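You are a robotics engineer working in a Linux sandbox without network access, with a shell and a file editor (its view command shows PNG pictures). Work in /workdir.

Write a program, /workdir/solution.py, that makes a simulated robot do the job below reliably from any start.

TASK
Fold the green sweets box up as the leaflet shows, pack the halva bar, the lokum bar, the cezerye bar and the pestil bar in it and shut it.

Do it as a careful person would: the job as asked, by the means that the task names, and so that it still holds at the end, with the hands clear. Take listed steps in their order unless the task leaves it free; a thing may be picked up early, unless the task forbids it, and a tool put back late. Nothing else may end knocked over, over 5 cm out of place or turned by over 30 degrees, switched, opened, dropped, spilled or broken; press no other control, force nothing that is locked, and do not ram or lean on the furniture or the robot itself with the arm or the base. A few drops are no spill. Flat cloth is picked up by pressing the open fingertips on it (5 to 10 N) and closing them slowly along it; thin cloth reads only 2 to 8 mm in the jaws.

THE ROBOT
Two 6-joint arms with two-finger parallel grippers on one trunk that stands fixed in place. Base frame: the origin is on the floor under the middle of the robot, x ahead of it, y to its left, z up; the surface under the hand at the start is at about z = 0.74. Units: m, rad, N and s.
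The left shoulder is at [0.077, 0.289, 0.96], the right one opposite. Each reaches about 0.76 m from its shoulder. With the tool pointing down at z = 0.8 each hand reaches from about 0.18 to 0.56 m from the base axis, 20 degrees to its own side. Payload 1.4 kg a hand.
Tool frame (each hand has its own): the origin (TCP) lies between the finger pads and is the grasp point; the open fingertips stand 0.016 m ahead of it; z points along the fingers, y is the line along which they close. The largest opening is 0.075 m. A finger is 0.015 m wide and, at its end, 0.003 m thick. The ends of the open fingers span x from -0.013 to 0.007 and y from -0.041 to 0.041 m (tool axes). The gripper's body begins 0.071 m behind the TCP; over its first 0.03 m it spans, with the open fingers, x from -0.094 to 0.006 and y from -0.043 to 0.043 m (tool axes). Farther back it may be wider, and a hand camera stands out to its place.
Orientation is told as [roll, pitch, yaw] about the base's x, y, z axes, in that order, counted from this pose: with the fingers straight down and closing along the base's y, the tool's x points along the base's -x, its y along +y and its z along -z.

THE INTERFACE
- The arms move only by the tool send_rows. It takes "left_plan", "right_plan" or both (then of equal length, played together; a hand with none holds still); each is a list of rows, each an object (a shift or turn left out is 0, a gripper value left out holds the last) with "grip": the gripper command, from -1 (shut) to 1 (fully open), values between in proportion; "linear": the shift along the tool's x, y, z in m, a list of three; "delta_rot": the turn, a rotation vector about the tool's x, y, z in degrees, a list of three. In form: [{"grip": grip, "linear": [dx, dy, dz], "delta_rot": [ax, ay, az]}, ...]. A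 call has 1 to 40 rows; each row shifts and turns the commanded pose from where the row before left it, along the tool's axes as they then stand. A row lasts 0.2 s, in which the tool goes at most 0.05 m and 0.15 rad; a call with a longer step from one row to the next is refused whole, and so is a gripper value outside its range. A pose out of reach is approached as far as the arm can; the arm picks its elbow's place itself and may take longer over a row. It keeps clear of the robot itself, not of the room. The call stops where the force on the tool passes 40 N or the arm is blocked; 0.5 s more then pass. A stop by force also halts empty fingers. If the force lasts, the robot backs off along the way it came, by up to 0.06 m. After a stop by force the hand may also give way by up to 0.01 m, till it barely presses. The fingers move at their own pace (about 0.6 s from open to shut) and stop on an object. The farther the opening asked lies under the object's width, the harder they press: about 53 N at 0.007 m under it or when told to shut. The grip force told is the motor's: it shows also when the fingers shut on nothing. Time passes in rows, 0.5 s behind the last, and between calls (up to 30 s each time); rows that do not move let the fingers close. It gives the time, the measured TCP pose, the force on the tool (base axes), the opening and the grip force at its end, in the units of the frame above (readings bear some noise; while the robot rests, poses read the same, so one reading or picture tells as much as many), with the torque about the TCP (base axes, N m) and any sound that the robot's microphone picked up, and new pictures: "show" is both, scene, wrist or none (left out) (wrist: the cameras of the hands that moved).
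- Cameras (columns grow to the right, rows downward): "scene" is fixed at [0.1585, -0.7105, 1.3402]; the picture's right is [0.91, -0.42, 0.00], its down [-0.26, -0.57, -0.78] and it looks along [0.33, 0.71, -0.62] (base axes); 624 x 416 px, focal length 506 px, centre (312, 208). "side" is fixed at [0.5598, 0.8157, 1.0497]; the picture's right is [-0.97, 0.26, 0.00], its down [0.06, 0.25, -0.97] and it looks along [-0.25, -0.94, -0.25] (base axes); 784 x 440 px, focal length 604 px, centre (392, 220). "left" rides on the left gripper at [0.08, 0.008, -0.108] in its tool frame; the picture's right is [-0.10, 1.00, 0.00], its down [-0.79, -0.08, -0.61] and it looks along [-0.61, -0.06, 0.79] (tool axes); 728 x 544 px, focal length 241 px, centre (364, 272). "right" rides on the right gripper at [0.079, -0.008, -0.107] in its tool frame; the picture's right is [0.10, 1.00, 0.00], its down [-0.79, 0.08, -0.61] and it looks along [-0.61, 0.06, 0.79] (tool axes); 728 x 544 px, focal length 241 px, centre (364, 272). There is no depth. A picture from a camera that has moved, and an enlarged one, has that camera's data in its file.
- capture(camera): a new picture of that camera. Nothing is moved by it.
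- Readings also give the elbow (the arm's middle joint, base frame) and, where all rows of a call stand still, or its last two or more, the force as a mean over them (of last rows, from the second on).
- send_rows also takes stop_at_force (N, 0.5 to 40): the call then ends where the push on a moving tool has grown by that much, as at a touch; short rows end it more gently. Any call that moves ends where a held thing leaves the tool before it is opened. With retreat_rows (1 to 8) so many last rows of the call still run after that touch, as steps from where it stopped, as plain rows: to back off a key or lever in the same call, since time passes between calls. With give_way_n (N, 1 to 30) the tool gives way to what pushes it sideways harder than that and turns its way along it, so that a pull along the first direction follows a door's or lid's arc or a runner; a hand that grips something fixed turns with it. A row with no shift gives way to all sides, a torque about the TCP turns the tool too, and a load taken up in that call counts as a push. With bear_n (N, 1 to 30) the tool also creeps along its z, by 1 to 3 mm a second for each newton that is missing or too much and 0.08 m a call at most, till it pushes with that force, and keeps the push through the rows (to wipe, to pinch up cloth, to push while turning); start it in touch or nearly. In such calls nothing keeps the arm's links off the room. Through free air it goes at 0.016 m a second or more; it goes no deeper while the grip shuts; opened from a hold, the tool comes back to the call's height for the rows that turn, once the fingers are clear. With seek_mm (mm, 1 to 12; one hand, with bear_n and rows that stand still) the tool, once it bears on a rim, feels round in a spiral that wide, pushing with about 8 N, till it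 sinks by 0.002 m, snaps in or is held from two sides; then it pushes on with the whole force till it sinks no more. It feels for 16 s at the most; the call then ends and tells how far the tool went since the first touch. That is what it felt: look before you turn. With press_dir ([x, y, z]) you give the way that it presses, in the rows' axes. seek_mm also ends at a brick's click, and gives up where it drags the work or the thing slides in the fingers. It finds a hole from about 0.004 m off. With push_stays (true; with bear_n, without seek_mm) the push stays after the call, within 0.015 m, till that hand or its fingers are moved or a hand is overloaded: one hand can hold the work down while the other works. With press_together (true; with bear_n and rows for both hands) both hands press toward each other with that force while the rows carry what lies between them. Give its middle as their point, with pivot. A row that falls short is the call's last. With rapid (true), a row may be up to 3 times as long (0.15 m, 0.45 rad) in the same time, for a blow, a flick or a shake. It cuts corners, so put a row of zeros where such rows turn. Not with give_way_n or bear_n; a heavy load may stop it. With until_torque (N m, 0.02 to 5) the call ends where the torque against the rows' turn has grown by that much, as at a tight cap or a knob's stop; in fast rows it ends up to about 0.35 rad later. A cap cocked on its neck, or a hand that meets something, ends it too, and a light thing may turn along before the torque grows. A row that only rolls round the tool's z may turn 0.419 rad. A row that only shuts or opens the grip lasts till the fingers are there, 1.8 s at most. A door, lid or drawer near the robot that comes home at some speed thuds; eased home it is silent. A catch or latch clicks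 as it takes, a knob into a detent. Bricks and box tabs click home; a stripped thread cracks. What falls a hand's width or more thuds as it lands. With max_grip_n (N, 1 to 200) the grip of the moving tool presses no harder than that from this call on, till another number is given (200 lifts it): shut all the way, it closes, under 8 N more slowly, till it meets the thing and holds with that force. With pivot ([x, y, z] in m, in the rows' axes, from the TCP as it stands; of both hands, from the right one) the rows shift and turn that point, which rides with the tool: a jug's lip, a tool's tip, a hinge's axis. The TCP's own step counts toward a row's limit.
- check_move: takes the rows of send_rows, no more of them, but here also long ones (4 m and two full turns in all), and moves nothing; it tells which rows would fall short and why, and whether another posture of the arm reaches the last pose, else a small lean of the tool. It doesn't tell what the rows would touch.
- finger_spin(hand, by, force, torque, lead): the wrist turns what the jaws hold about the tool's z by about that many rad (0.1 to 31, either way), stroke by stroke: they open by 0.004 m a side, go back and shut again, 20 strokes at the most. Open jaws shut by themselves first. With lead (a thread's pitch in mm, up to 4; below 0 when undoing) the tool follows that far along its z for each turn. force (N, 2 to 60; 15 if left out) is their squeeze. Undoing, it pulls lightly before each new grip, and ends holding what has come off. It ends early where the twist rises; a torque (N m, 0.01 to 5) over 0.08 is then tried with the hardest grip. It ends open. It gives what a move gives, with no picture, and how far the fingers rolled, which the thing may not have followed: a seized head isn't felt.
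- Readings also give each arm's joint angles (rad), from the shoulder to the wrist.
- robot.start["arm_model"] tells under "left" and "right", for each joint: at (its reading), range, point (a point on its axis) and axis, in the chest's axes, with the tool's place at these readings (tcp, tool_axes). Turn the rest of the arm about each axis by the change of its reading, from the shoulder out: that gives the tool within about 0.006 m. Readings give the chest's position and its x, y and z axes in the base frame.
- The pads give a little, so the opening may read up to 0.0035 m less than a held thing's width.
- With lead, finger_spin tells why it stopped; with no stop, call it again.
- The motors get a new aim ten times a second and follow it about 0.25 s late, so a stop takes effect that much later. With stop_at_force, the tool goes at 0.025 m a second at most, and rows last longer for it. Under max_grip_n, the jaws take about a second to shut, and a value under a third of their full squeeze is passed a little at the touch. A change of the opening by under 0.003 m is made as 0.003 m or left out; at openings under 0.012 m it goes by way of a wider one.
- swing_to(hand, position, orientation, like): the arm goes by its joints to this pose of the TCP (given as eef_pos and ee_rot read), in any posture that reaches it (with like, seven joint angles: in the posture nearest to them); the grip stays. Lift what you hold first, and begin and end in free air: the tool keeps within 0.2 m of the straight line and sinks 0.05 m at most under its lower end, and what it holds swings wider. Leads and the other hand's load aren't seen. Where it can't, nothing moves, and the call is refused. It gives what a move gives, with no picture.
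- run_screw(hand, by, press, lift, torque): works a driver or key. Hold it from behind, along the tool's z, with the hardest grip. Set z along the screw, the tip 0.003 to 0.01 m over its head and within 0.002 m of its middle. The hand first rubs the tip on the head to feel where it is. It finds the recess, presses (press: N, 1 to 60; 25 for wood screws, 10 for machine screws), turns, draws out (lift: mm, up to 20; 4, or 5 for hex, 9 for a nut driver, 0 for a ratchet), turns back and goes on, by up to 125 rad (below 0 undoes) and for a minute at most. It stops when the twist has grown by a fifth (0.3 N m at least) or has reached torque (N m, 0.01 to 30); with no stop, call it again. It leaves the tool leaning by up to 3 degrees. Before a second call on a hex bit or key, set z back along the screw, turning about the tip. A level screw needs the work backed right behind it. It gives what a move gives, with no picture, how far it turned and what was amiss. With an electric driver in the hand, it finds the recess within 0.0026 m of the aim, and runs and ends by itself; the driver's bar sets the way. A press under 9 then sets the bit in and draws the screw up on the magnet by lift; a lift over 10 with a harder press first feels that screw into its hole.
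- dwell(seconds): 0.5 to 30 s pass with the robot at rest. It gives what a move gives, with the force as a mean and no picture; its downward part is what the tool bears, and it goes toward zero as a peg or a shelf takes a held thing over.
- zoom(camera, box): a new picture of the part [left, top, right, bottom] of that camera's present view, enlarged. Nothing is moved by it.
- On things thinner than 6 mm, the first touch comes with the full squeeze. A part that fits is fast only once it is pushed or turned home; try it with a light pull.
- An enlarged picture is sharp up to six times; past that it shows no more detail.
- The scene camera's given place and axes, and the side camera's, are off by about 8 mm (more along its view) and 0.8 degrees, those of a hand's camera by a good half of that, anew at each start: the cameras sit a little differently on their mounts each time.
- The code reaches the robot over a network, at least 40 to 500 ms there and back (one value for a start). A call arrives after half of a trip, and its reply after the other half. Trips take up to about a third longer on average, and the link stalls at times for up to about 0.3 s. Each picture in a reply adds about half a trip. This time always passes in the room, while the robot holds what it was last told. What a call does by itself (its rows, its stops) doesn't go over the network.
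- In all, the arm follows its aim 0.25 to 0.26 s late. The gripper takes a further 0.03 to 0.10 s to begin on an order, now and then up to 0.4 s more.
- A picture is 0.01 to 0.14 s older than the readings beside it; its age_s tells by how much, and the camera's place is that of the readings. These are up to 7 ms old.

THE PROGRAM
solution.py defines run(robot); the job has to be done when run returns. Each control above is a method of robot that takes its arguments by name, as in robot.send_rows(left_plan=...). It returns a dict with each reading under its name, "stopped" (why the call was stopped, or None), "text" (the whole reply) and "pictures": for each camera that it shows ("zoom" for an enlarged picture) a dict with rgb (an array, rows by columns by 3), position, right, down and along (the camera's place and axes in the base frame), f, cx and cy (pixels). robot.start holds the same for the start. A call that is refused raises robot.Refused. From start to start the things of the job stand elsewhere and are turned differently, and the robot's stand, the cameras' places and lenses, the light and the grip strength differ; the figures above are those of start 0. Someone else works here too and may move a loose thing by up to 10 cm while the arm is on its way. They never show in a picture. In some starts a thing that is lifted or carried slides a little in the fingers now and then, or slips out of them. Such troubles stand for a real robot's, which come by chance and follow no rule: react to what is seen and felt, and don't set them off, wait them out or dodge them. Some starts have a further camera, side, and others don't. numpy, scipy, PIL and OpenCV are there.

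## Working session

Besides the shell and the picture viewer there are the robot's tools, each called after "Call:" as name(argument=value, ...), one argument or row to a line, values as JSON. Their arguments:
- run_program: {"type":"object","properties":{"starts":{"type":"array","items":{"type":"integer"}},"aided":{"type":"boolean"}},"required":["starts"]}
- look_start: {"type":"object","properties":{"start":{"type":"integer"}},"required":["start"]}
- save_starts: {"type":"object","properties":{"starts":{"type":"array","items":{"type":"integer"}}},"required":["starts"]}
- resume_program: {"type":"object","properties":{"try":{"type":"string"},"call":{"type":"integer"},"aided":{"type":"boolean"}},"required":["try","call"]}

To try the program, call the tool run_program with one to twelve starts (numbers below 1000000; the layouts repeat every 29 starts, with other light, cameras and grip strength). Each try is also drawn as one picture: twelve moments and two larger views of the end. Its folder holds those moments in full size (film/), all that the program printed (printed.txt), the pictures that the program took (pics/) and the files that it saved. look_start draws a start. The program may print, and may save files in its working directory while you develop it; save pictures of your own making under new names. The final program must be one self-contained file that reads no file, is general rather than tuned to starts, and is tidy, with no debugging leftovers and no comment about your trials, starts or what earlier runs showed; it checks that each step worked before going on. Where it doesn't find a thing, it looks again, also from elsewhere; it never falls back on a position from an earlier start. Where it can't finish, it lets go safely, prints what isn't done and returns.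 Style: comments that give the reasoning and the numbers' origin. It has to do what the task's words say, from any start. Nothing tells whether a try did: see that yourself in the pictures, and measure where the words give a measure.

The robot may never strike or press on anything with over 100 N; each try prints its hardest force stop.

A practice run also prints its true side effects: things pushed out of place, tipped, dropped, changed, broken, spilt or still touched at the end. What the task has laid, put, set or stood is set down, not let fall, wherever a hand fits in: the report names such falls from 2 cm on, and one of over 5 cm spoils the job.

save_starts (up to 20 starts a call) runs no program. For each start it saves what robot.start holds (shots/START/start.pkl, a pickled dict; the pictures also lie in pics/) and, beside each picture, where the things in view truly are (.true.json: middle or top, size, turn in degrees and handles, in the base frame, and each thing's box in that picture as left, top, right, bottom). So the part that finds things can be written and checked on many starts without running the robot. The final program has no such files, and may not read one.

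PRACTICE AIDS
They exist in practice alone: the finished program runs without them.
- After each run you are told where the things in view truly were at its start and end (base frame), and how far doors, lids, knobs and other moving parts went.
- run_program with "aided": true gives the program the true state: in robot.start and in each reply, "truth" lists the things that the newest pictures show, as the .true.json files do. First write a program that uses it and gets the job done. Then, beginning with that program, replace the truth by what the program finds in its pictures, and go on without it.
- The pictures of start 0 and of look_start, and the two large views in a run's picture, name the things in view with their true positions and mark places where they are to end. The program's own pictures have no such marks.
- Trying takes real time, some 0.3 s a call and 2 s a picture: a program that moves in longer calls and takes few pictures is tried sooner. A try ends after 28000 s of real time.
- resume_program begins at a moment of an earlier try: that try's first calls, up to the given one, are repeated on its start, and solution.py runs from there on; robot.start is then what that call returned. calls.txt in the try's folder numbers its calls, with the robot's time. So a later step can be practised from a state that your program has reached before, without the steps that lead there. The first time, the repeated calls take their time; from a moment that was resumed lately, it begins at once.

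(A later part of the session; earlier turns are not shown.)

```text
truly, at the end (base frame, m): green sweets box middle [0.418, 0.135, 0.741], turned 177.0 degrees; green sweets box inside top [0.417, 0.134, 0.743], turned 177.0 degrees; green sweets box wall top middle [0.421, 0.199, 0.787], turned to 87.1 degrees (shut 90.0, open 0.0); green sweets box right lid wing middle [0.325, 0.137, 0.776], turned to 88.1 degrees (shut 90.0, open 0.0); green sweets box lid flap middle [0.421, 0.19, 0.781], turned to 90.3 degrees (shut 90.0, open 0.0); green sweets box right side middle [0.321, 0.141, 0.764], turned to 89.4 degrees (shut 90.0, open 0.0); green sweets box front wall middle [0.421, 0.202, 0.764], turned to 89.3 degrees (shut 90.0, open 0.0); green sweets box inner wall middle [0.421, 0.195, 0.765], turned to 92.0 degrees (shut 90.0, open 0.0); green sweets box lid middle [0.417, 0.127, 0.793], turned to 87.5 degrees (shut 90.0, open 0.0); green sweets box back wall middle [0.414, 0.067, 0.764], turned to 86.7 degrees (shut 90.0, open 0.0); green sweets box left lid wing middle [0.509, 0.126, 0.776], turned to 90.4 degrees (shut 90.0, open 0.0); green sweets box left side middle [0.514, 0.13, 0.764], turned to 89.5 degrees (shut 90.0, open 0.0); green sweets box left back ear middle [0.485, 0.068, 0.764], turned to 89.3 degrees (shut 90.0, open 0.0)
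truly, parts that move: green sweets box right back ear turns from 90 (shut) to 0 (open) degrees: 0 at the start, -22 to 155.2 on the way, 89.3 at the end; green sweets box left front ear turns from 90 (shut) to 0 (open) degrees: -0 at the start, -30.1 to 154.6 on the way, 89.6 at the end; green sweets box right lid wing turns from 90 (shut) to 0 (open) degrees: 0 at the start, 0 to 165.4 on the way, 88.1 at the end; green sweets box wall top turns from 90 (shut) to 0 (open) degrees: -0 at the start, -0 to 93.8 on the way, 87.1 at the end; green sweets box right side turns from 90 (shut) to 0 (open) degrees: 0 at the start, 0 to 142.9 on the way, 89.4 at the end; green sweets box inner wall turns from 90 (shut) to 0 (open) degrees: 0 at the start, 0 to 124.9 on the way, 92 at the end; green sweets box front wall turns from 90 (shut) to 0 (open) degrees: -0 at the start, -0.1 to 90.8 on the way, 89.3 at the end; green sweets box back wall turns from 90 (shut) to 0 (open) degrees: -0 at the start, -0.2 to 91.3 on the way, 86.7 at the end
{'side- edge': 1, 'side-': 1, 'side+ edge': 1, 'side+': 1, 'fear+': 1, 'fear-': 1, 'bear+': 1, 'bear-': 1, 'side+ upright': 1, 'side- upright': 1, 'inner edge': 1, 'front': 1, 'roll': 1, 'flap edge': 1, 'flap': 1, 'wing+ edge': 1, 'wing+': 2, 'wing- edge': 1, 'wing-': 1, 'halva': 2, 'lokum': 1, 'lokum back': 2, 'cezerye': 2, 'pestil': 1, 'lift': 1, 'raise': 2, 'flap again': 1, 'shut': 2, 'press': 1}

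start 1011: the program ran to its end; ended at 2716 s after 1664 calls; force stops 0; side effects: none; picture: runs/108_start1011/film.png
truly, at the start (base frame, m): green sweets box middle [0.417, -0.028, 0.741], turned 2.0 degrees; halva bar middle [0.299, 0.36, 0.749], turned 133.0 degrees; green sweets box inside top [0.417, -0.026, 0.743], turned 2.0 degrees; lokum bar middle [0.394, 0.46, 0.749], turned -14.0 degrees; cezerye bar middle [0.318, -0.236, 0.749], turned -159.0 degrees; pestil bar middle [0.51, -0.257, 0.749], turned 19.0 degrees; green sweets box lid middle [0.41, 0.145, 0.741], turned to -0.0 degrees (shut 90.0, open 0.0); green sweets box left lid wing middle [0.301, 0.144, 0.741], turned to 0.0 degrees (shut 90.0, open 0.0); green sweets box lid flap middle [0.407, 0.225, 0.741], turned to 0.0 degrees (shut 90.0, open 0.0); green sweets box left front ear middle [0.301, -0.124, 0.741], turned to -0.0 degrees (shut 90.0, open 0.0); green sweets box back wall middle [0.413, 0.061, 0.741], turned to -0.0 degrees (shut 90.0, open 0.0); green sweets box left side middle [0.298, -0.033, 0.741], turned to 0.0 degrees (shut 90.0, open 0.0); green sweets box left back ear middle [0.294, 0.056, 0.741], turned to 0.0 degrees (shut 90.0, open 0.0); green sweets box front wall middle [0.42, -0.117, 0.741], turned to -0.0 degrees (shut 90.0, open 0.0); green sweets box wall top middle [0.421, -0.143, 0.741], turned to -0.0 degrees (shut 90.0, open 0.0); green sweets box inner wall middle [0.422, -0.169, 0.741], turned to 0.0 degrees (shut 90.0, open 0.0)
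truly, at the end (base frame, m): green sweets box middle [0.429, 0.045, 0.741], turned -18.0 degrees; green sweets box inside top [0.429, 0.047, 0.743], turned -18.0 degrees; cezerye bar middle [0.413, 0.064, 0.752], turned 73.0 degrees; pestil bar middle [0.37, 0.07, 0.752], turned 72.0 degrees; green sweets box left back ear middle [0.38, 0.128, 0.764], turned to 89.4 degrees (shut 90.0, open 0.0); green sweets box left lid wing middle [0.343, 0.078, 0.769], turned to 90.4 degrees (shut 90.0, open 0.0); green sweets box left side middle [0.337, 0.075, 0.764], turned to 89.7 degrees (shut 90.0, open 0.0); green sweets box back wall middle [0.45, 0.11, 0.764], turned to 87.2 degrees (shut 90.0, open 0.0); green sweets box lid middle [0.431, 0.052, 0.786], turned to 93.3 degrees (shut 90.0, open 0.0); green sweets box left front ear middle [0.345, 0.006, 0.764], turned to 89.6 degrees (shut 90.0, open 0.0); green sweets box wall top middle [0.409, -0.015, 0.787], turned to 90.1 degrees (shut 90.0, open 0.0); green sweets box front wall middle [0.408, -0.018, 0.764], turned to 89.3 degrees (shut 90.0, open 0.0); green sweets box inner wall middle [0.411, -0.011, 0.764], turned to 89.0 degrees (shut 90.0, open 0.0); green sweets box lid flap middle [0.412, -0.007, 0.767], turned to 86.3 degrees (shut 90.0, open 0.0); green sweets box right side middle [0.521, 0.016, 0.764], turned to 89.7 degrees (shut 90.0, open 0.0)
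truly, parts that move: green sweets box lid turns from 90 (shut) to 0 (open) degrees: -0 at the start, -2.2 to 94.7 on the way, 93.3 at the end; green sweets box left lid wing turns from 90 (shut) to 0 (open) degrees: 0 at the start, 0 to 166.6 on the way, 90.4 at the end; green sweets box lid flap turns from 90 (shut) to 0 (open) degrees: 0 at the start, 0 to 135.9 on the way, 86.3 at the end; green sweets box left front ear turns from 90 (shut) to 0 (open) degrees: -0 at the start, -34.9 to 157.7 on the way, 89.6 at the end; green sweets box back wall turns from 90 (shut) to 0 (open) degrees: -0 at the start, -0.6 to 90.6 on the way, 87.2 at the end; green sweets box left side turns from 90 (shut) to 0 (open) degrees: 0 at the start, 0 to 143.7 on the way, 89.7 at the end; green sweets box left back ear turns from 90 (shut) to 0 (open) degrees: 0 at the start, -35 to 156 on the way, 89.4 at the end; green sweets box front wall turns from 90 (shut) to 0 (open) degrees: -0 at the start, -2.4 to 90.6 on the way, 89.3 at the end
{'side- edge': 1, 'side-': 2, 'side+ edge': 1, 'side+': 1, 'fear+': 1, 'fear-': 3, 'bear+': 1, 'bear-': 1, 'side- upright': 1, 'inner edge': 3, 'front': 2, 'roll': 1, 'flap edge': 2, 'flap': 2, 'wing+ edge': 2, 'wing+': 2, 'wing- edge': 1, 'wing-': 3, 'halva': 1, 'lokum': 1, 'lokum back': 2, 'cezerye': 1, 'cezerye back': 1, 'pestil': 1, 'lift': 1, 'raise': 1, 'shut': 2}

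start 1014: the program ran to its end; ended at 2662 s after 1728 calls; force stops 1, the hardest at 40 N; side effects: none; picture: runs/108_start1014/film.png
truly, at the start (base frame, m): green sweets box middle [0.499, 0.122, 0.741], turned 3.0 degrees; halva bar middle [0.384, 0.4, 0.749], turned -131.0 degrees; green sweets box inside top [0.499, 0.124, 0.743], turned 3.0 degrees; lokum bar middle [0.67, 0.287, 0.749], turned 0.0 degrees; cezerye bar middle [0.38, -0.232, 0.749], turned 107.0 degrees; pestil bar middle [0.538, -0.199, 0.749], turned -16.0 degrees; green sweets box left back ear middle [0.376, 0.205, 0.741], turned to 0.0 degrees (shut 90.0, open 0.0); green sweets box left side middle [0.38, 0.116, 0.741], turned to 0.0 degrees (shut 90.0, open 0.0); green sweets box left lid wing middle [0.382, 0.293, 0.741], turned to 0.0 degrees (shut 90.0, open 0.0); green sweets box back wall middle [0.495, 0.211, 0.741], turned to -0.0 degrees (shut 90.0, open 0.0); green sweets box left front ear middle [0.385, 0.025, 0.741], turned to -0.0 degrees (shut 90.0, open 0.0); green sweets box lid middle [0.491, 0.295, 0.741], turned to -0.0 degrees (shut 90.0, open 0.0); green sweets box front wall middle [0.504, 0.033, 0.741], turned to -0.0 degrees (shut 90.0, open 0.0); green sweets box lid flap middle [0.487, 0.374, 0.741], turned to 0.0 degrees (shut 90.0, open 0.0); green sweets box wall top middle [0.505, 0.007, 0.741], turned to -0.0 degrees (shut 90.0, open 0.0); green sweets box inner wall middle [0.506, -0.018, 0.741], turned to 0.0 degrees (shut 90.0, open 0.0)
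truly, at the end (base frame, m): green sweets box middle [0.475, 0.004, 0.741], turned 141.0 degrees; green sweets box inside top [0.474, 0.002, 0.743], turned 141.0 degrees; cezerye bar middle [0.421, 0.039, 0.752], turned -127.0 degrees; green sweets box right lid wing middle [0.401, 0.059, 0.776], turned to 88.0 degrees (shut 90.0, open 0.0); green sweets box right side middle [0.4, 0.064, 0.764], turned to 90.3 degrees (shut 90.0, open 0.0); green sweets box right front ear middle [0.462, 0.096, 0.764], turned to 89.6 degrees (shut 90.0, open 0.0); green sweets box back wall middle [0.433, -0.049, 0.764], turned to 86.6 degrees (shut 90.0, open 0.0); green sweets box right back ear middle [0.38, -0.001, 0.764], turned to 89.4 degrees (shut 90.0, open 0.0); green sweets box wall top middle [0.515, 0.053, 0.787], turned to 90.0 degrees (shut 90.0, open 0.0); green sweets box lid flap middle [0.51, 0.047, 0.781], turned to 90.4 degrees (shut 90.0, open 0.0); green sweets box lid middle [0.47, -0.002, 0.793], turned to 87.4 degrees (shut 90.0, open 0.0); green sweets box front wall middle [0.517, 0.056, 0.764], turned to 89.3 degrees (shut 90.0, open 0.0); green sweets box inner wall middle [0.513, 0.05, 0.764], turned to 89.1 degrees (shut 90.0, open 0.0); green sweets box left lid wing middle [0.545, -0.057, 0.776], turned to 89.0 degrees (shut 90.0, open 0.0); green sweets box left side middle [0.55, -0.057, 0.764], turned to 90.4 degrees (shut 90.0, open 0.0); green sweets box left front ear middle [0.568, 0.011, 0.764], turned to 89.6 degrees (shut 90.0, open 0.0)
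truly, parts that move: green sweets box left back ear turns from 90 (shut) to 0 (open) degrees: 0 at the start, -28.3 to 157.9 on the way, 89.2 at the end; green sweets box left side turns from 90 (shut) to 0 (open) degrees: 0 at the start, 0 to 143.8 on the way, 90.4 at the end; green sweets box left lid wing turns from 90 (shut) to 0 (open) degrees: 0 at the start, 0 to 172 on the way, 89 at the end; green sweets box back wall turns from 90 (shut) to 0 (open) degrees: -0 at the start, -0.8 to 90.6 on the way, 86.6 at the end; green sweets box left front ear turns from 90 (shut) to 0 (open) degrees: -0 at the start, -28.3 to 155.6 on the way, 89.6 at the end; green sweets box lid turns from 90 (shut) to 0 (open) degrees: -0 at the start, -0.1 to 87.6 on the way, 87.4 at the end; green sweets box front wall turns from 90 (shut) to 0 (open) degrees: -0 at the start, -7 to 90.6 on the way, 89.3 at the end; green sweets box lid flap turns from 90 (shut) to 0 (open) degrees: 0 at the start, 0 to 133.1 on the way, 90.4 at the end
{'side- edge': 1, 'side-': 2, 'side+ edge': 2, 'side+': 1, 'fear+': 1, 'fear-': 2, 'bear+': 2, 'bear-': 1, 'side+ upright': 1, 'side- upright': 1, 'inner edge': 1, 'front': 1, 'roll': 3, 'flap edge': 1, 'flap': 1, 'wing+ edge': 1, 'wing+': 4, 'wing- edge': 1, 'wing-': 1, 'halva': 1, 'lokum': 1, 'cezerye': 1, 'cezerye back': 1, 'pestil': 1, 'lift': 1, 'raise': 2, 'shut': 2, 'flap again': 1, 'press': 2}

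start 1015: the program ran to its end; ended at 2543 s after 1399 calls; force stops 0; side effects: none; picture: runs/108_start1015/film.png
truly, at the start (base frame, m): green sweets box middle [0.334, -0.073, 0.741], turned 21.0 degrees; halva bar middle [0.301, 0.329, 0.749], turned 162.0 degrees; green sweets box inside top [0.333, -0.072, 0.743], turned 21.0 degrees; lokum bar middle [0.517, 0.267, 0.749], turned -113.0 degrees; cezerye bar middle [0.25, -0.306, 0.749], turned 104.0 degrees; pestil bar middle [0.412, -0.285, 0.749], turned 25.0 degrees; green sweets box lid middle [0.272, 0.089, 0.741], turned to -0.0 degrees (shut 90.0, open 0.0); green sweets box back wall middle [0.302, 0.01, 0.741], turned to -0.0 degrees (shut 90.0, open 0.0); green sweets box right lid wing middle [0.373, 0.13, 0.741], turned to 0.0 degrees (shut 90.0, open 0.0); green sweets box right back ear middle [0.413, 0.052, 0.741], turned to 0.0 degrees (shut 90.0, open 0.0); green sweets box lid flap middle [0.244, 0.163, 0.741], turned to 0.0 degrees (shut 90.0, open 0.0); green sweets box left lid wing middle [0.17, 0.053, 0.741], turned to 0.0 degrees (shut 90.0, open 0.0); green sweets box right side middle [0.445, -0.031, 0.741], turned to 0.0 degrees (shut 90.0, open 0.0); green sweets box left back ear middle [0.191, -0.033, 0.741], turned to 0.0 degrees (shut 90.0, open 0.0); green sweets box front wall middle [0.365, -0.157, 0.741], turned to -0.0 degrees (shut 90.0, open 0.0); green sweets box left side middle [0.222, -0.116, 0.741], turned to 0.0 degrees (shut 90.0, open 0.0)
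truly, at the end (base frame, m): green sweets box middle [0.346, 0.023, 0.741], turned -17.0 degrees; green sweets box inside top [0.346, 0.025, 0.743], turned -17.0 degrees; pestil bar middle [0.287, 0.034, 0.752], turned 71.0 degrees; green sweets box back wall middle [0.366, 0.088, 0.764], turned to 87.4 degrees (shut 90.0, open 0.0); green sweets box left lid wing middle [0.259, 0.056, 0.767], turned to 87.6 degrees (shut 90.0, open 0.0); green sweets box left side middle [0.253, 0.052, 0.764], turned to 89.7 degrees (shut 90.0, open 0.0); green sweets box lid middle [0.348, 0.03, 0.783], turned to 95.5 degrees (shut 90.0, open 0.0); green sweets box wall top middle [0.327, -0.038, 0.787], turned to 88.0 degrees (shut 90.0, open 0.0); green sweets box right back ear middle [0.432, 0.063, 0.764], turned to 89.4 degrees (shut 90.0, open 0.0); green sweets box front wall middle [0.326, -0.041, 0.764], turned to 89.3 degrees (shut 90.0, open 0.0); green sweets box right front ear middle [0.392, -0.058, 0.764], turned to 89.6 degrees (shut 90.0, open 0.0); green sweets box inner wall middle [0.328, -0.034, 0.765], turned to 91.1 degrees (shut 90.0, open 0.0); green sweets box lid flap middle [0.329, -0.029, 0.762], turned to 84.1 degrees (shut 90.0, open 0.0); green sweets box right lid wing middle [0.436, 0.001, 0.767], turned to 87.6 degrees (shut 90.0, open 0.0); green sweets box right side middle [0.438, -0.005, 0.764], turned to 89.7 degrees (shut 90.0, open 0.0); leaflet middle [0.689, -0.125, 0.873], turned -83.0 degrees
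truly, parts that move: green sweets box lid turns from 90 (shut) to 0 (open) degrees: -0 at the start, -0.3 to 95.6 on the way, 95.5 at the end; green sweets box back wall turns from 90 (shut) to 0 (open) degrees: -0 at the start, -0.4 to 90.6 on the way, 87.4 at the end; green sweets box right lid wing turns from 90 (shut) to 0 (open) degrees: 0 at the start, 0 to 160.9 on the way, 87.6 at the end; green sweets box right back ear turns from 90 (shut) to 0 (open) degrees: 0 at the start, -17.9 to 158.2 on the way, 89.4 at the end; green sweets box lid flap turns from 90 (shut) to 0 (open) degrees: 0 at the start, 0 to 134.9 on the way, 84.1 at the end; green sweets box left lid wing turns from 90 (shut) to 0 (open) degrees: 0 at the start, 0 to 164.5 on the way, 87.6 at the end; green sweets box right side turns from 90 (shut) to 0 (open) degrees: 0 at the start, 0 to 140.6 on the way, 89.7 at the end; green sweets box left back ear turns from 90 (shut) to 0 (open) degrees: 0 at the start, -25.1 to 158.3 on the way, 89.4 at the end
{'side+ edge': 2, 'side+': 1, 'side- edge': 1, 'side-': 2, 'fear+': 1, 'fear-': 1, 'bear+': 1, 'bear-': 1, 'side+ upright': 1, 'side- upright': 1, 'inner edge': 1, 'front': 1, 'roll': 1, 'seat': 1, 'flap edge': 1, 'flap': 1, 'wing+ edge': 1, 'wing+': 1, 'wing- edge': 1, 'wing-': 2, 'halva': 1, 'lokum': 1, 'lokum back': 1, 'cezerye': 1, 'pestil': 1, 'lift': 1, 'raise': 2, 'shut': 2, 'flap again': 1}

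start 1016: the program ran to its end; ended at 1947 s after 1350 calls; force stops 0; side effects: none; picture: runs/108_start1016/film.png
truly, at the start (base frame, m): green sweets box middle [0.416, 0.061, 0.741], turned 19.0 degrees; halva bar middle [0.291, 0.396, 0.749], turned 41.0 degrees; green sweets box inside top [0.416, 0.062, 0.743], turned 19.0 degrees; lokum bar middle [0.604, 0.426, 0.749], turned -43.0 degrees; cezerye bar middle [0.277, -0.187, 0.749], turned -6.0 degrees; pestil bar middle [0.441, -0.275, 0.749], turned -46.0 degrees; green sweets box lid flap middle [0.336, 0.3, 0.741], turned to 0.0 degrees (shut 90.0, open 0.0); green sweets box lid middle [0.361, 0.225, 0.741], turned to -0.0 degrees (shut 90.0, open 0.0); green sweets box right lid wing middle [0.463, 0.262, 0.741], turned to 0.0 degrees (shut 90.0, open 0.0); green sweets box left lid wing middle [0.257, 0.193, 0.741], turned to 0.0 degrees (shut 90.0, open 0.0); green sweets box back wall middle [0.388, 0.145, 0.741], turned to -0.0 degrees (shut 90.0, open 0.0); green sweets box right back ear middle [0.501, 0.183, 0.741], turned to 0.0 degrees (shut 90.0, open 0.0); green sweets box left back ear middle [0.275, 0.107, 0.741], turned to 0.0 degrees (shut 90.0, open 0.0); green sweets box left front ear middle [0.332, -0.064, 0.741], turned to -0.0 degrees (shut 90.0, open 0.0); green sweets box left side middle [0.303, 0.023, 0.741], turned to 0.0 degrees (shut 90.0, open 0.0); green sweets box right side middle [0.529, 0.099, 0.741], turned to 0.0 degrees (shut 90.0, open 0.0)
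truly, at the end (base frame, m): green sweets box middle [0.388, -0.009, 0.741], turned -7.0 degrees; green sweets box inside top [0.388, -0.007, 0.743], turned -7.0 degrees; pestil bar middle [0.328, 0.001, 0.752], turned 83.0 degrees; green sweets box wall top middle [0.38, -0.072, 0.787], turned to 90.3 degrees (shut 90.0, open 0.0); green sweets box left back ear middle [0.325, 0.063, 0.764], turned to 89.4 degrees (shut 90.0, open 0.0); green sweets box left front ear middle [0.312, -0.063, 0.764], turned to 89.6 degrees (shut 90.0, open 0.0); green sweets box front wall middle [0.379, -0.075, 0.764], turned to 89.3 degrees (shut 90.0, open 0.0); green sweets box inner wall middle [0.38, -0.068, 0.764], turned to 88.8 degrees (shut 90.0, open 0.0); green sweets box lid flap middle [0.381, -0.064, 0.765], turned to 85.5 degrees (shut 90.0, open 0.0); green sweets box back wall middle [0.396, 0.058, 0.764], turned to 87.2 degrees (shut 90.0, open 0.0); green sweets box right front ear middle [0.447, -0.08, 0.764], turned to 89.6 degrees (shut 90.0, open 0.0); green sweets box left lid wing middle [0.296, 0.007, 0.768], turned to 87.6 degrees (shut 90.0, open 0.0); green sweets box left side middle [0.292, 0.003, 0.764], turned to 89.4 degrees (shut 90.0, open 0.0); green sweets box lid middle [0.388, -0.002, 0.785], turned to 94.1 degrees (shut 90.0, open 0.0); green sweets box right back ear middle [0.466, 0.045, 0.764], turned to 89.4 degrees (shut 90.0, open 0.0); green sweets box right side middle [0.484, -0.021, 0.764], turned to 89.4 degrees (shut 90.0, open 0.0)
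truly, parts that move: green sweets box lid flap turns from 90 (shut) to 0 (open) degrees: 0 at the start, 0 to 135.9 on the way, 85.5 at the end; green sweets box lid turns from 90 (shut) to 0 (open) degrees: -0 at the start, -0.4 to 94.1 on the way, 94.1 at the end; green sweets box right lid wing turns from 90 (shut) to 0 (open) degrees: 0 at the start, 0 to 158.8 on the way, 85.8 at the end; green sweets box left lid wing turns from 90 (shut) to 0 (open) degrees: 0 at the start, 0 to 164 on the way, 87.6 at the end; green sweets box back wall turns from 90 (shut) to 0 (open) degrees: -0 at the start, -0.1 to 90.6 on the way, 87.2 at the end; green sweets box right back ear turns from 90 (shut) to 0 (open) degrees: 0 at the start, -14 to 160.8 on the way, 89.4 at the end; green sweets box left back ear turns from 90 (shut) to 0 (open) degrees: 0 at the start, -23.7 to 158.1 on the way, 89.4 at the end; green sweets box left front ear turns from 90 (shut) to 0 (open) degrees: -0 at the start, -23.6 to 161.2 on the way, 89.6 at the end
{'side- edge': 1, 'side-': 2, 'side+ edge': 1, 'side+': 1, 'fear+': 1, 'fear-': 1, 'bear+': 1, 'bear-': 1, 'side+ upright': 1, 'side- upright': 1, 'inner edge': 1, 'front': 1, 'roll': 1, 'flap edge': 1, 'flap': 2, 'wing+ edge': 1, 'wing+': 1, 'wing- edge': 1, 'wing-': 3, 'halva': 2, 'lokum': 1, 'lokum back': 1, 'cezerye': 1, 'pestil': 1, 'lift': 1, 'raise': 3, 'shut': 2, 'flap again': 1}

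start 1017: the program ran to its end; ended at 2647 s after 1608 calls; force stops 2, the hardest at 41 N; side effects: none; picture: runs/108_start1017/film.png
truly, at the start (base frame, m): green sweets box middle [0.333, -0.114, 0.741], turned -28.0 degrees; halva bar middle [0.206, 0.254, 0.749], turned 67.0 degrees; green sweets box inside top [0.333, -0.112, 0.743], turned -28.0 degrees; lokum bar middle [0.515, 0.259, 0.749], turned 33.0 degrees; cezerye bar middle [0.504, -0.294, 0.749], turned -96.0 degrees; pestil bar middle [0.396, -0.453, 0.749], turned -65.0 degrees; green sweets box left back ear middle [0.269, 0.02, 0.741], turned to 0.0 degrees (shut 90.0, open 0.0); green sweets box left lid wing middle [0.319, 0.093, 0.741], turned to 0.0 degrees (shut 90.0, open 0.0); green sweets box left side middle [0.228, -0.058, 0.741], turned to 0.0 degrees (shut 90.0, open 0.0); green sweets box back wall middle [0.375, -0.035, 0.741], turned to -0.0 degrees (shut 90.0, open 0.0); green sweets box lid middle [0.414, 0.039, 0.741], turned to -0.0 degrees (shut 90.0, open 0.0); green sweets box front wall middle [0.291, -0.193, 0.741], turned to -0.0 degrees (shut 90.0, open 0.0); green sweets box wall top middle [0.279, -0.215, 0.741], turned to -0.0 degrees (shut 90.0, open 0.0); green sweets box inner wall middle [0.267, -0.238, 0.741], turned to 0.0 degrees (shut 90.0, open 0.0); green sweets box right front ear middle [0.395, -0.251, 0.741], turned to -0.0 degrees (shut 90.0, open 0.0); green sweets box lid flap middle [0.452, 0.109, 0.741], turned to 0.0 degrees (shut 90.0, open 0.0)
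truly, at the end (base frame, m): green sweets box middle [0.3, -0.039, 0.741], turned -46.0 degrees; green sweets box inside top [0.301, -0.038, 0.743], turned -46.0 degrees; cezerye bar middle [0.292, -0.025, 0.752], turned -137.0 degrees; green sweets box right front ear middle [0.302, -0.132, 0.764], turned to 89.6 degrees (shut 90.0, open 0.0); green sweets box right side middle [0.368, -0.108, 0.764], turned to 89.7 degrees (shut 90.0, open 0.0); green sweets box wall top middle [0.255, -0.083, 0.787], turned to 89.5 degrees (shut 90.0, open 0.0); green sweets box right lid wing middle [0.368, -0.101, 0.766], turned to 89.0 degrees (shut 90.0, open 0.0); green sweets box front wall middle [0.252, -0.086, 0.764], turned to 89.3 degrees (shut 90.0, open 0.0); green sweets box inner wall middle [0.257, -0.081, 0.764], turned to 89.6 degrees (shut 90.0, open 0.0); green sweets box lid flap middle [0.261, -0.077, 0.762], turned to 84.0 degrees (shut 90.0, open 0.0); green sweets box left back ear middle [0.296, 0.056, 0.764], turned to 89.4 degrees (shut 90.0, open 0.0); green sweets box lid middle [0.305, -0.034, 0.783], turned to 95.5 degrees (shut 90.0, open 0.0); green sweets box left lid wing middle [0.239, 0.031, 0.766], turned to 89.7 degrees (shut 90.0, open 0.0); green sweets box left side middle [0.232, 0.03, 0.764], turned to 89.7 degrees (shut 90.0, open 0.0); green sweets box right back ear middle [0.395, -0.045, 0.764], turned to 89.4 degrees (shut 90.0, open 0.0); green sweets box back wall middle [0.348, 0.009, 0.764], turned to 87.4 degrees (shut 90.0, open 0.0)
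truly, parts that move: green sweets box left back ear turns from 90 (shut) to 0 (open) degrees: 0 at the start, -39.9 to 155.6 on the way, 89.4 at the end; green sweets box left lid wing turns from 90 (shut) to 0 (open) degrees: 0 at the start, 0 to 160.5 on the way, 89.7 at the end; green sweets box left side turns from 90 (shut) to 0 (open) degrees: 0 at the start, 0 to 146.8 on the way, 89.7 at the end; green sweets box back wall turns from 90 (shut) to 0 (open) degrees: -0 at the start, -0.4 to 90.6 on the way, 87.4 at the end; green sweets box lid turns from 90 (shut) to 0 (open) degrees: -0 at the start, -0.1 to 95.6 on the way, 95.5 at the end; green sweets box front wall turns from 90 (shut) to 0 (open) degrees: -0 at the start, -0.1 to 90.7 on the way, 89.3 at the end; green sweets box wall top turns from 90 (shut) to 0 (open) degrees: -0 at the start, -0 to 92 on the way, 89.5 at the end; green sweets box inner wall turns from 90 (shut) to 0 (open) degrees: 0 at the start, -0.1 to 126.9 on the way, 89.6 at the end
{'side+ edge': 1, 'side+': 1, 'side- edge': 1, 'side-': 2, 'fear+': 1, 'fear-': 1, 'bear+': 2, 'bear-': 2, 'inner edge': 1, 'side- upright': 1, 'front': 1, 'roll': 1, 'flap edge': 1, 'flap': 1, 'wing+ edge': 1, 'wing+': 1, 'wing- edge': 2, 'wing-': 3, 'halva': 6, 'lokum': 1, 'cezerye': 1, 'pestil': 1, 'lift': 1, 'raise': 3, 'shut': 3, 'flap again': 1}

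start 1018: the program ran to its end; ended at 2327 s after 1595 calls; force stops 1, the hardest at 40 N; side effects: none; picture: runs/108_start1018/film.png
truly, at the start (base frame, m): green sweets box middle [0.29, 0.01, 0.741], turned 22.0 degrees; halva bar middle [0.226, 0.35, 0.749], turned 7.0 degrees; green sweets box inside top [0.289, 0.011, 0.743], turned 22.0 degrees; lokum bar middle [0.401, 0.345, 0.749], turned 165.0 degrees; cezerye bar middle [0.194, -0.262, 0.749], turned 146.0 degrees; pestil bar middle [0.43, -0.252, 0.749], turned -24.0 degrees; green sweets box front wall middle [0.324, -0.073, 0.741], turned to -0.0 degrees (shut 90.0, open 0.0); green sweets box wall top middle [0.334, -0.097, 0.741], turned to -0.0 degrees (shut 90.0, open 0.0); green sweets box right lid wing middle [0.324, 0.214, 0.741], turned to 0.0 degrees (shut 90.0, open 0.0); green sweets box inner wall middle [0.343, -0.12, 0.741], turned to -0.0 degrees (shut 90.0, open 0.0); green sweets box right back ear middle [0.366, 0.137, 0.741], turned to 0.0 degrees (shut 90.0, open 0.0); green sweets box left front ear middle [0.215, -0.12, 0.741], turned to -0.0 degrees (shut 90.0, open 0.0); green sweets box lid middle [0.224, 0.17, 0.741], turned to -0.0 degrees (shut 90.0, open 0.0); green sweets box back wall middle [0.256, 0.093, 0.741], turned to -0.0 degrees (shut 90.0, open 0.0); green sweets box right front ear middle [0.435, -0.03, 0.741], turned to -0.0 degrees (shut 90.0, open 0.0); green sweets box right side middle [0.4, 0.055, 0.741], turned to 0.0 degrees (shut 90.0, open 0.0)
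truly, at the end (base frame, m): green sweets box middle [0.384, -0.037, 0.741], turned -36.0 degrees; green sweets box inside top [0.385, -0.036, 0.743], turned -36.0 degrees; pestil bar middle [0.332, -0.006, 0.752], turned 52.0 degrees; green sweets box wall top middle [0.347, -0.089, 0.787], turned to 88.6 degrees (shut 90.0, open 0.0); green sweets box right front ear middle [0.403, -0.128, 0.764], turned to 89.6 degrees (shut 90.0, open 0.0); green sweets box front wall middle [0.345, -0.092, 0.764], turned to 89.3 degrees (shut 90.0, open 0.0); green sweets box inner wall middle [0.35, -0.086, 0.765], turned to 90.5 degrees (shut 90.0, open 0.0); green sweets box left back ear middle [0.364, 0.056, 0.764], turned to 89.8 degrees (shut 90.0, open 0.0); green sweets box left side middle [0.306, 0.019, 0.764], turned to 89.7 degrees (shut 90.0, open 0.0); green sweets box right side middle [0.463, -0.094, 0.764], turned to 89.7 degrees (shut 90.0, open 0.0); green sweets box right lid wing middle [0.463, -0.087, 0.766], turned to 87.6 degrees (shut 90.0, open 0.0); green sweets box lid middle [0.388, -0.032, 0.783], turned to 95.4 degrees (shut 90.0, open 0.0); green sweets box back wall middle [0.424, 0.018, 0.764], turned to 87.6 degrees (shut 90.0, open 0.0)
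truly, parts that move: green sweets box front wall turns from 90 (shut) to 0 (open) degrees: -0 at the start, -0.1 to 90.7 on the way, 89.3 at the end; green sweets box wall top turns from 90 (shut) to 0 (open) degrees: -0 at the start, -0 to 93.1 on the way, 88.6 at the end; green sweets box right lid wing turns from 90 (shut) to 0 (open) degrees: 0 at the start, 0 to 164 on the way, 87.6 at the end; green sweets box inner wall turns from 90 (shut) to 0 (open) degrees: -0 at the start, -0 to 126.8 on the way, 90.5 at the end; green sweets box right back ear turns from 90 (shut) to 0 (open) degrees: 0 at the start, -35.3 to 158.9 on the way, 89.8 at the end; green sweets box left front ear turns from 90 (shut) to 0 (open) degrees: -0 at the start, -14.3 to 158.3 on the way, 89.6 at the end; green sweets box lid turns from 90 (shut) to 0 (open) degrees: -0 at the start, -0.1 to 95.4 on the way, 95.4 at the end; green sweets box back wall turns from 90 (shut) to 0 (open) degrees: -0 at the start, -0.5 to 90.6 on the way, 87.6 at the end
{'side+ edge': 1, 'side+': 1, 'side- edge': 1, 'side-': 2, 'fear+': 1, 'fear-': 1, 'bear+': 2, 'bear-': 1, 'side- upright': 1, 'inner edge': 1, 'front': 1, 'roll': 1, 'flap edge': 2, 'flap': 1, 'wing+ edge': 1, 'wing+': 2, 'wing- edge': 1, 'wing-': 3, 'halva': 2, 'lokum': 1, 'lokum back': 1, 'cezerye': 2, 'pestil': 1, 'lift': 1, 'raise': 4, 'shut': 2, 'flap again': 1, 'press': 1}

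start 1020: the program ran to its end; ended at 2331 s after 1481 calls; force stops 1, the hardest at 43 N; side effects: none; picture: runs/108_start1020/film.png
truly, at the start (base frame, m): green sweets box middle [0.353, -0.021, 0.741], turned -15.0 degrees; halva bar middle [0.312, 0.33, 0.749], turned -23.0 degrees; green sweets box inside top [0.354, -0.019, 0.743], turned -15.0 degrees; lokum bar middle [0.47, 0.328, 0.749], turned 60.0 degrees; cezerye bar middle [0.215, -0.354, 0.749], turned 161.0 degrees; pestil bar middle [0.436, -0.33, 0.749], turned -132.0 degrees; green sweets box left back ear middle [0.261, 0.095, 0.741], turned to 0.0 degrees (shut 90.0, open 0.0); green sweets box back wall middle [0.376, 0.066, 0.741], turned to -0.0 degrees (shut 90.0, open 0.0); green sweets box left lid wing middle [0.293, 0.177, 0.741], turned to 0.0 degrees (shut 90.0, open 0.0); green sweets box lid middle [0.397, 0.147, 0.741], turned to -0.0 degrees (shut 90.0, open 0.0); green sweets box left side middle [0.238, 0.01, 0.741], turned to 0.0 degrees (shut 90.0, open 0.0); green sweets box left front ear middle [0.215, -0.079, 0.741], turned to -0.0 degrees (shut 90.0, open 0.0); green sweets box front wall middle [0.331, -0.107, 0.741], turned to -0.0 degrees (shut 90.0, open 0.0); green sweets box wall top middle [0.324, -0.132, 0.741], turned to -0.0 degrees (shut 90.0, open 0.0); green sweets box inner wall middle [0.317, -0.156, 0.741], turned to 0.0 degrees (shut 90.0, open 0.0); green sweets box lid flap middle [0.418, 0.224, 0.741], turned to 0.0 degrees (shut 90.0, open 0.0)
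truly, at the end (base frame, m): green sweets box middle [0.34, -0.007, 0.741], turned -25.0 degrees; green sweets box inside top [0.341, -0.005, 0.743], turned -25.0 degrees; pestil bar middle [0.282, 0.013, 0.752], turned -118.0 degrees; green sweets box wall top middle [0.313, -0.065, 0.787], turned to 89.3 degrees (shut 90.0, open 0.0); green sweets box right front ear middle [0.374, -0.093, 0.764], turned to 89.6 degrees (shut 90.0, open 0.0); green sweets box left back ear middle [0.303, 0.081, 0.764], turned to 89.3 degrees (shut 90.0, open 0.0); green sweets box front wall middle [0.311, -0.068, 0.764], turned to 89.3 degrees (shut 90.0, open 0.0); green sweets box lid flap middle [0.316, -0.057, 0.774], turned to 88.5 degrees (shut 90.0, open 0.0); green sweets box inner wall middle [0.314, -0.061, 0.764], turned to 89.8 degrees (shut 90.0, open 0.0); green sweets box back wall middle [0.369, 0.054, 0.764], turned to 86.9 degrees (shut 90.0, open 0.0); green sweets box left lid wing middle [0.258, 0.036, 0.773], turned to 87.6 degrees (shut 90.0, open 0.0); green sweets box left side middle [0.253, 0.034, 0.764], turned to 89.7 degrees (shut 90.0, open 0.0); green sweets box right lid wing middle [0.425, -0.043, 0.773], turned to 87.6 degrees (shut 90.0, open 0.0); green sweets box right side middle [0.427, -0.048, 0.764], turned to 89.7 degrees (shut 90.0, open 0.0); green sweets box lid middle [0.343, 0.0, 0.789], turned to 90.5 degrees (shut 90.0, open 0.0); green sweets box right back ear middle [0.431, 0.02, 0.764], turned to 89.3 degrees (shut 90.0, open 0.0)
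truly, parts that move: green sweets box left back ear turns from 90 (shut) to 0 (open) degrees: 0 at the start, -13.5 to 157.7 on the way, 89.3 at the end; green sweets box back wall turns from 90 (shut) to 0 (open) degrees: -0 at the start, -0.4 to 90.6 on the way, 86.9 at the end; green sweets box left lid wing turns from 90 (shut) to 0 (open) degrees: 0 at the start, 0 to 160.3 on the way, 87.6 at the end; green sweets box lid turns from 90 (shut) to 0 (open) degrees: -0 at the start, -0 to 94.7 on the way, 90.5 at the end; green sweets box left side turns from 90 (shut) to 0 (open) degrees: 0 at the start, 0 to 138.8 on the way, 89.7 at the end; green sweets box left front ear turns from 90 (shut) to 0 (open) degrees: -0 at the start, -13.5 to 162.6 on the way, 89.6 at the end; green sweets box front wall turns from 90 (shut) to 0 (open) degrees: -0 at the start, -0.1 to 90.7 on the way, 89.3 at the end; green sweets box wall top turns from 90 (shut) to 0 (open) degrees: -0 at the start, -0 to 91.2 on the way, 89.3 at the end
{'side+ edge': 1, 'side+': 1, 'side- edge': 1, 'side-': 2, 'fear+': 1, 'fear-': 1, 'bear+': 1, 'bear-': 1, 'side- upright': 1, 'inner edge': 1, 'front': 2, 'roll': 1, 'flap edge': 1, 'flap': 1, 'wing+ edge': 1, 'wing+': 1, 'wing- edge': 1, 'wing-': 2, 'halva': 1, 'lokum': 1, 'lokum back': 1, 'cezerye': 2, 'pestil': 1, 'lift': 1, 'raise': 2, 'shut': 2, 'flap again': 1}

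start 1022: the program ran to its end; ended at 2513 s after 1596 calls; force stops 0; side effects: none; picture: runs/108_start1022/film.png
truly, at the start (base frame, m): green sweets box middle [0.394, -0.186, 0.741], turned 9.0 degrees; halva bar middle [0.297, 0.228, 0.749], turned 61.0 degrees; green sweets box inside top [0.394, -0.184, 0.743], turned 9.0 degrees; lokum bar middle [0.627, 0.201, 0.749], turned -118.0 degrees; cezerye bar middle [0.319, -0.429, 0.749], turned -13.0 degrees; pestil bar middle [0.487, -0.405, 0.749], turned -77.0 degrees; green sweets box left front ear middle [0.291, -0.295, 0.741], turned to -0.0 degrees (shut 90.0, open 0.0); green sweets box left lid wing middle [0.259, -0.029, 0.741], turned to 0.0 degrees (shut 90.0, open 0.0); green sweets box lid flap middle [0.354, 0.064, 0.741], turned to 0.0 degrees (shut 90.0, open 0.0); green sweets box left side middle [0.276, -0.205, 0.741], turned to 0.0 degrees (shut 90.0, open 0.0); green sweets box lid middle [0.367, -0.015, 0.741], turned to -0.0 degrees (shut 90.0, open 0.0); green sweets box front wall middle [0.408, -0.274, 0.741], turned to -0.0 degrees (shut 90.0, open 0.0); green sweets box wall top middle [0.412, -0.299, 0.741], turned to -0.0 degrees (shut 90.0, open 0.0); green sweets box left back ear middle [0.263, -0.117, 0.741], turned to 0.0 degrees (shut 90.0, open 0.0); green sweets box inner wall middle [0.416, -0.324, 0.741], turned to 0.0 degrees (shut 90.0, open 0.0); green sweets box back wall middle [0.38, -0.097, 0.741], turned to -0.0 degrees (shut 90.0, open 0.0)
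truly, at the end (base frame, m): green sweets box middle [0.401, -0.016, 0.741], turned -28.0 degrees; green sweets box inside top [0.402, -0.015, 0.743], turned -28.0 degrees; cezerye bar middle [0.418, -0.023, 0.752], turned 61.0 degrees; pestil bar middle [0.346, 0.007, 0.752], turned 61.0 degrees; green sweets box wall top middle [0.371, -0.072, 0.787], turned to 87.5 degrees (shut 90.0, open 0.0); green sweets box left back ear middle [0.369, 0.073, 0.764], turned to 89.4 degrees (shut 90.0, open 0.0); green sweets box front wall middle [0.369, -0.075, 0.764], turned to 89.3 degrees (shut 90.0, open 0.0); green sweets box right front ear middle [0.431, -0.104, 0.764], turned to 89.6 degrees (shut 90.0, open 0.0); green sweets box inner wall middle [0.373, -0.069, 0.765], turned to 91.6 degrees (shut 90.0, open 0.0); green sweets box lid flap middle [0.375, -0.065, 0.762], turned to 84.1 degrees (shut 90.0, open 0.0); green sweets box left lid wing middle [0.322, 0.032, 0.767], turned to 87.6 degrees (shut 90.0, open 0.0); green sweets box left side middle [0.316, 0.03, 0.764], turned to 89.7 degrees (shut 90.0, open 0.0); green sweets box back wall middle [0.433, 0.043, 0.764], turned to 87.4 degrees (shut 90.0, open 0.0); green sweets box lid middle [0.405, -0.01, 0.783], turned to 95.5 degrees (shut 90.0, open 0.0); green sweets box right side middle [0.486, -0.062, 0.764], turned to 89.7 degrees (shut 90.0, open 0.0); green sweets box right lid wing middle [0.485, -0.056, 0.767], turned to 87.6 degrees (shut 90.0, open 0.0)
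truly, parts that move: green sweets box left front ear turns from 90 (shut) to 0 (open) degrees: -0 at the start, -25.7 to 155.8 on the way, 89.6 at the end; green sweets box left lid wing turns from 90 (shut) to 0 (open) degrees: 0 at the start, 0 to 162.1 on the way, 87.6 at the end; green sweets box lid flap turns from 90 (shut) to 0 (open) degrees: 0 at the start, 0 to 132 on the way, 84.1 at the end; green sweets box left side turns from 90 (shut) to 0 (open) degrees: 0 at the start, 0 to 140.8 on the way, 89.7 at the end; green sweets box lid turns from 90 (shut) to 0 (open) degrees: -0 at the start, -0.3 to 95.5 on the way, 95.5 at the end; green sweets box front wall turns from 90 (shut) to 0 (open) degrees: -0 at the start, -0.1 to 90.7 on the way, 89.3 at the end; green sweets box wall top turns from 90 (shut) to 0 (open) degrees: -0 at the start, -0 to 92.6 on the way, 87.5 at the end; green sweets box left back ear turns from 90 (shut) to 0 (open) degrees: 0 at the start, -25.7 to 160.7 on the way, 89.4 at the end
{'side- edge': 1, 'side-': 3, 'side+ edge': 1, 'side+': 2, 'fear+': 1, 'fear-': 1, 'bear+': 2, 'bear-': 1, 'side+ upright': 1, 'side- upright': 1, 'inner edge': 2, 'front': 1, 'roll': 1, 'flap edge': 1, 'flap': 1, 'wing+ edge': 3, 'wing+': 1, 'wing- edge': 1, 'wing-': 3, 'halva': 1, 'lokum': 2, 'cezerye': 1, 'pestil': 1, 'lift': 1, 'raise': 2, 'shut': 3, 'flap again': 1}

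start 1024: the program ran to its end; ended at 2391 s after 1538 calls; force stops 1, the hardest at 40 N; side effects: none; picture: runs/108_start1024/film.png
truly, at the start (base frame, m): green sweets box middle [0.361, -0.109, 0.741], turned -140.0 degrees; halva bar middle [0.289, 0.234, 0.749], turned -108.0 degrees; green sweets box inside top [0.362, -0.11, 0.743], turned -140.0 degrees; lokum bar middle [0.635, 0.156, 0.749], turned -15.0 degrees; cezerye bar middle [0.299, -0.319, 0.749], turned -2.0 degrees; pestil bar middle [0.474, -0.473, 0.749], turned 10.0 degrees; green sweets box inner wall middle [0.271, -0.001, 0.741], turned to 0.0 degrees (shut 90.0, open 0.0); green sweets box wall top middle [0.287, -0.021, 0.741], turned to -0.0 degrees (shut 90.0, open 0.0); green sweets box front wall middle [0.304, -0.04, 0.741], turned to -0.0 degrees (shut 90.0, open 0.0); green sweets box right back ear middle [0.327, -0.253, 0.741], turned to 0.0 degrees (shut 90.0, open 0.0); green sweets box right lid wing middle [0.391, -0.313, 0.741], turned to 0.0 degrees (shut 90.0, open 0.0); green sweets box left front ear middle [0.393, 0.038, 0.741], turned to -0.0 degrees (shut 90.0, open 0.0); green sweets box right front ear middle [0.211, -0.115, 0.741], turned to -0.0 degrees (shut 90.0, open 0.0); green sweets box right side middle [0.27, -0.185, 0.741], turned to 0.0 degrees (shut 90.0, open 0.0); green sweets box back wall middle [0.419, -0.177, 0.741], turned to -0.0 degrees (shut 90.0, open 0.0); green sweets box lid middle [0.473, -0.241, 0.741], turned to -0.0 degrees (shut 90.0, open 0.0)
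truly, at the end (base frame, m): green sweets box middle [0.426, -0.015, 0.741], turned 158.0 degrees; green sweets box back wall middle [0.4, -0.077, 0.764], turned to 87.6 degrees (shut 90.0, open 0.0); green sweets box right back ear middle [0.336, -0.047, 0.764], turned to 89.4 degrees (shut 90.0, open 0.0); green sweets box left back ear middle [0.468, -0.1, 0.764], turned to 89.8 degrees (shut 90.0, open 0.0); green sweets box lid middle [0.423, -0.021, 0.784], turned to 94.9 degrees (shut 90.0, open 0.0); green sweets box right side middle [0.336, 0.021, 0.764], turned to 89.6 degrees (shut 90.0, open 0.0); green sweets box wall top middle [0.449, 0.044, 0.787], turned to 89.8 degrees (shut 90.0, open 0.0); green sweets box right lid wing middle [0.338, 0.015, 0.767], turned to 89.8 degrees (shut 90.0, open 0.0); green sweets box front wall middle [0.45, 0.047, 0.764], turned to 89.3 degrees (shut 90.0, open 0.0); green sweets box inner wall middle [0.448, 0.041, 0.764], turned to 89.3 degrees (shut 90.0, open 0.0); green sweets box left lid wing middle [0.509, -0.053, 0.767], turned to 90.3 degrees (shut 90.0, open 0.0); green sweets box lid flap middle [0.446, 0.037, 0.763], turned to 84.7 degrees (shut 90.0, open 0.0); green sweets box left side middle [0.515, -0.051, 0.764], turned to 89.6 degrees (shut 90.0, open 0.0)
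truly, parts that move: green sweets box inner wall turns from 90 (shut) to 0 (open) degrees: 0 at the start, 0 to 111.1 on the way, 89.3 at the end; green sweets box wall top turns from 90 (shut) to 0 (open) degrees: -0 at the start, -0 to 90.8 on the way, 89.8 at the end; green sweets box front wall turns from 90 (shut) to 0 (open) degrees: -0 at the start, -14.3 to 99.7 on the way, 89.3 at the end; green sweets box right back ear turns from 90 (shut) to 0 (open) degrees: 0 at the start, -14.6 to 156.9 on the way, 89.4 at the end; green sweets box right lid wing turns from 90 (shut) to 0 (open) degrees: 0 at the start, 0 to 159.1 on the way, 89.8 at the end; green sweets box left front ear turns from 90 (shut) to 0 (open) degrees: -0 at the start, -16.3 to 161.4 on the way, 89.6 at the end; green sweets box right front ear turns from 90 (shut) to 0 (open) degrees: -0 at the start, -14.6 to 157.5 on the way, 89.6 at the end; green sweets box right side turns from 90 (shut) to 0 (open) degrees: 0 at the start, 0 to 137 on the way, 89.6 at the end
{'side- edge': 2, 'side-': 2, 'side+ edge': 1, 'side+': 2, 'fear+': 1, 'fear-': 2, 'bear+': 1, 'bear-': 1, 'side+ upright': 2, 'side- upright': 2, 'inner edge': 1, 'front': 2, 'curl': 2, 'roll': 1, 'flap edge': 2, 'flap': 2, 'wing+ edge': 1, 'wing+': 2, 'wing- edge': 1, 'wing-': 1, 'halva': 2, 'lokum': 1, 'cezerye': 1, 'pestil': 1, 'lift': 1, 'raise': 1, 'shut': 1}
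```

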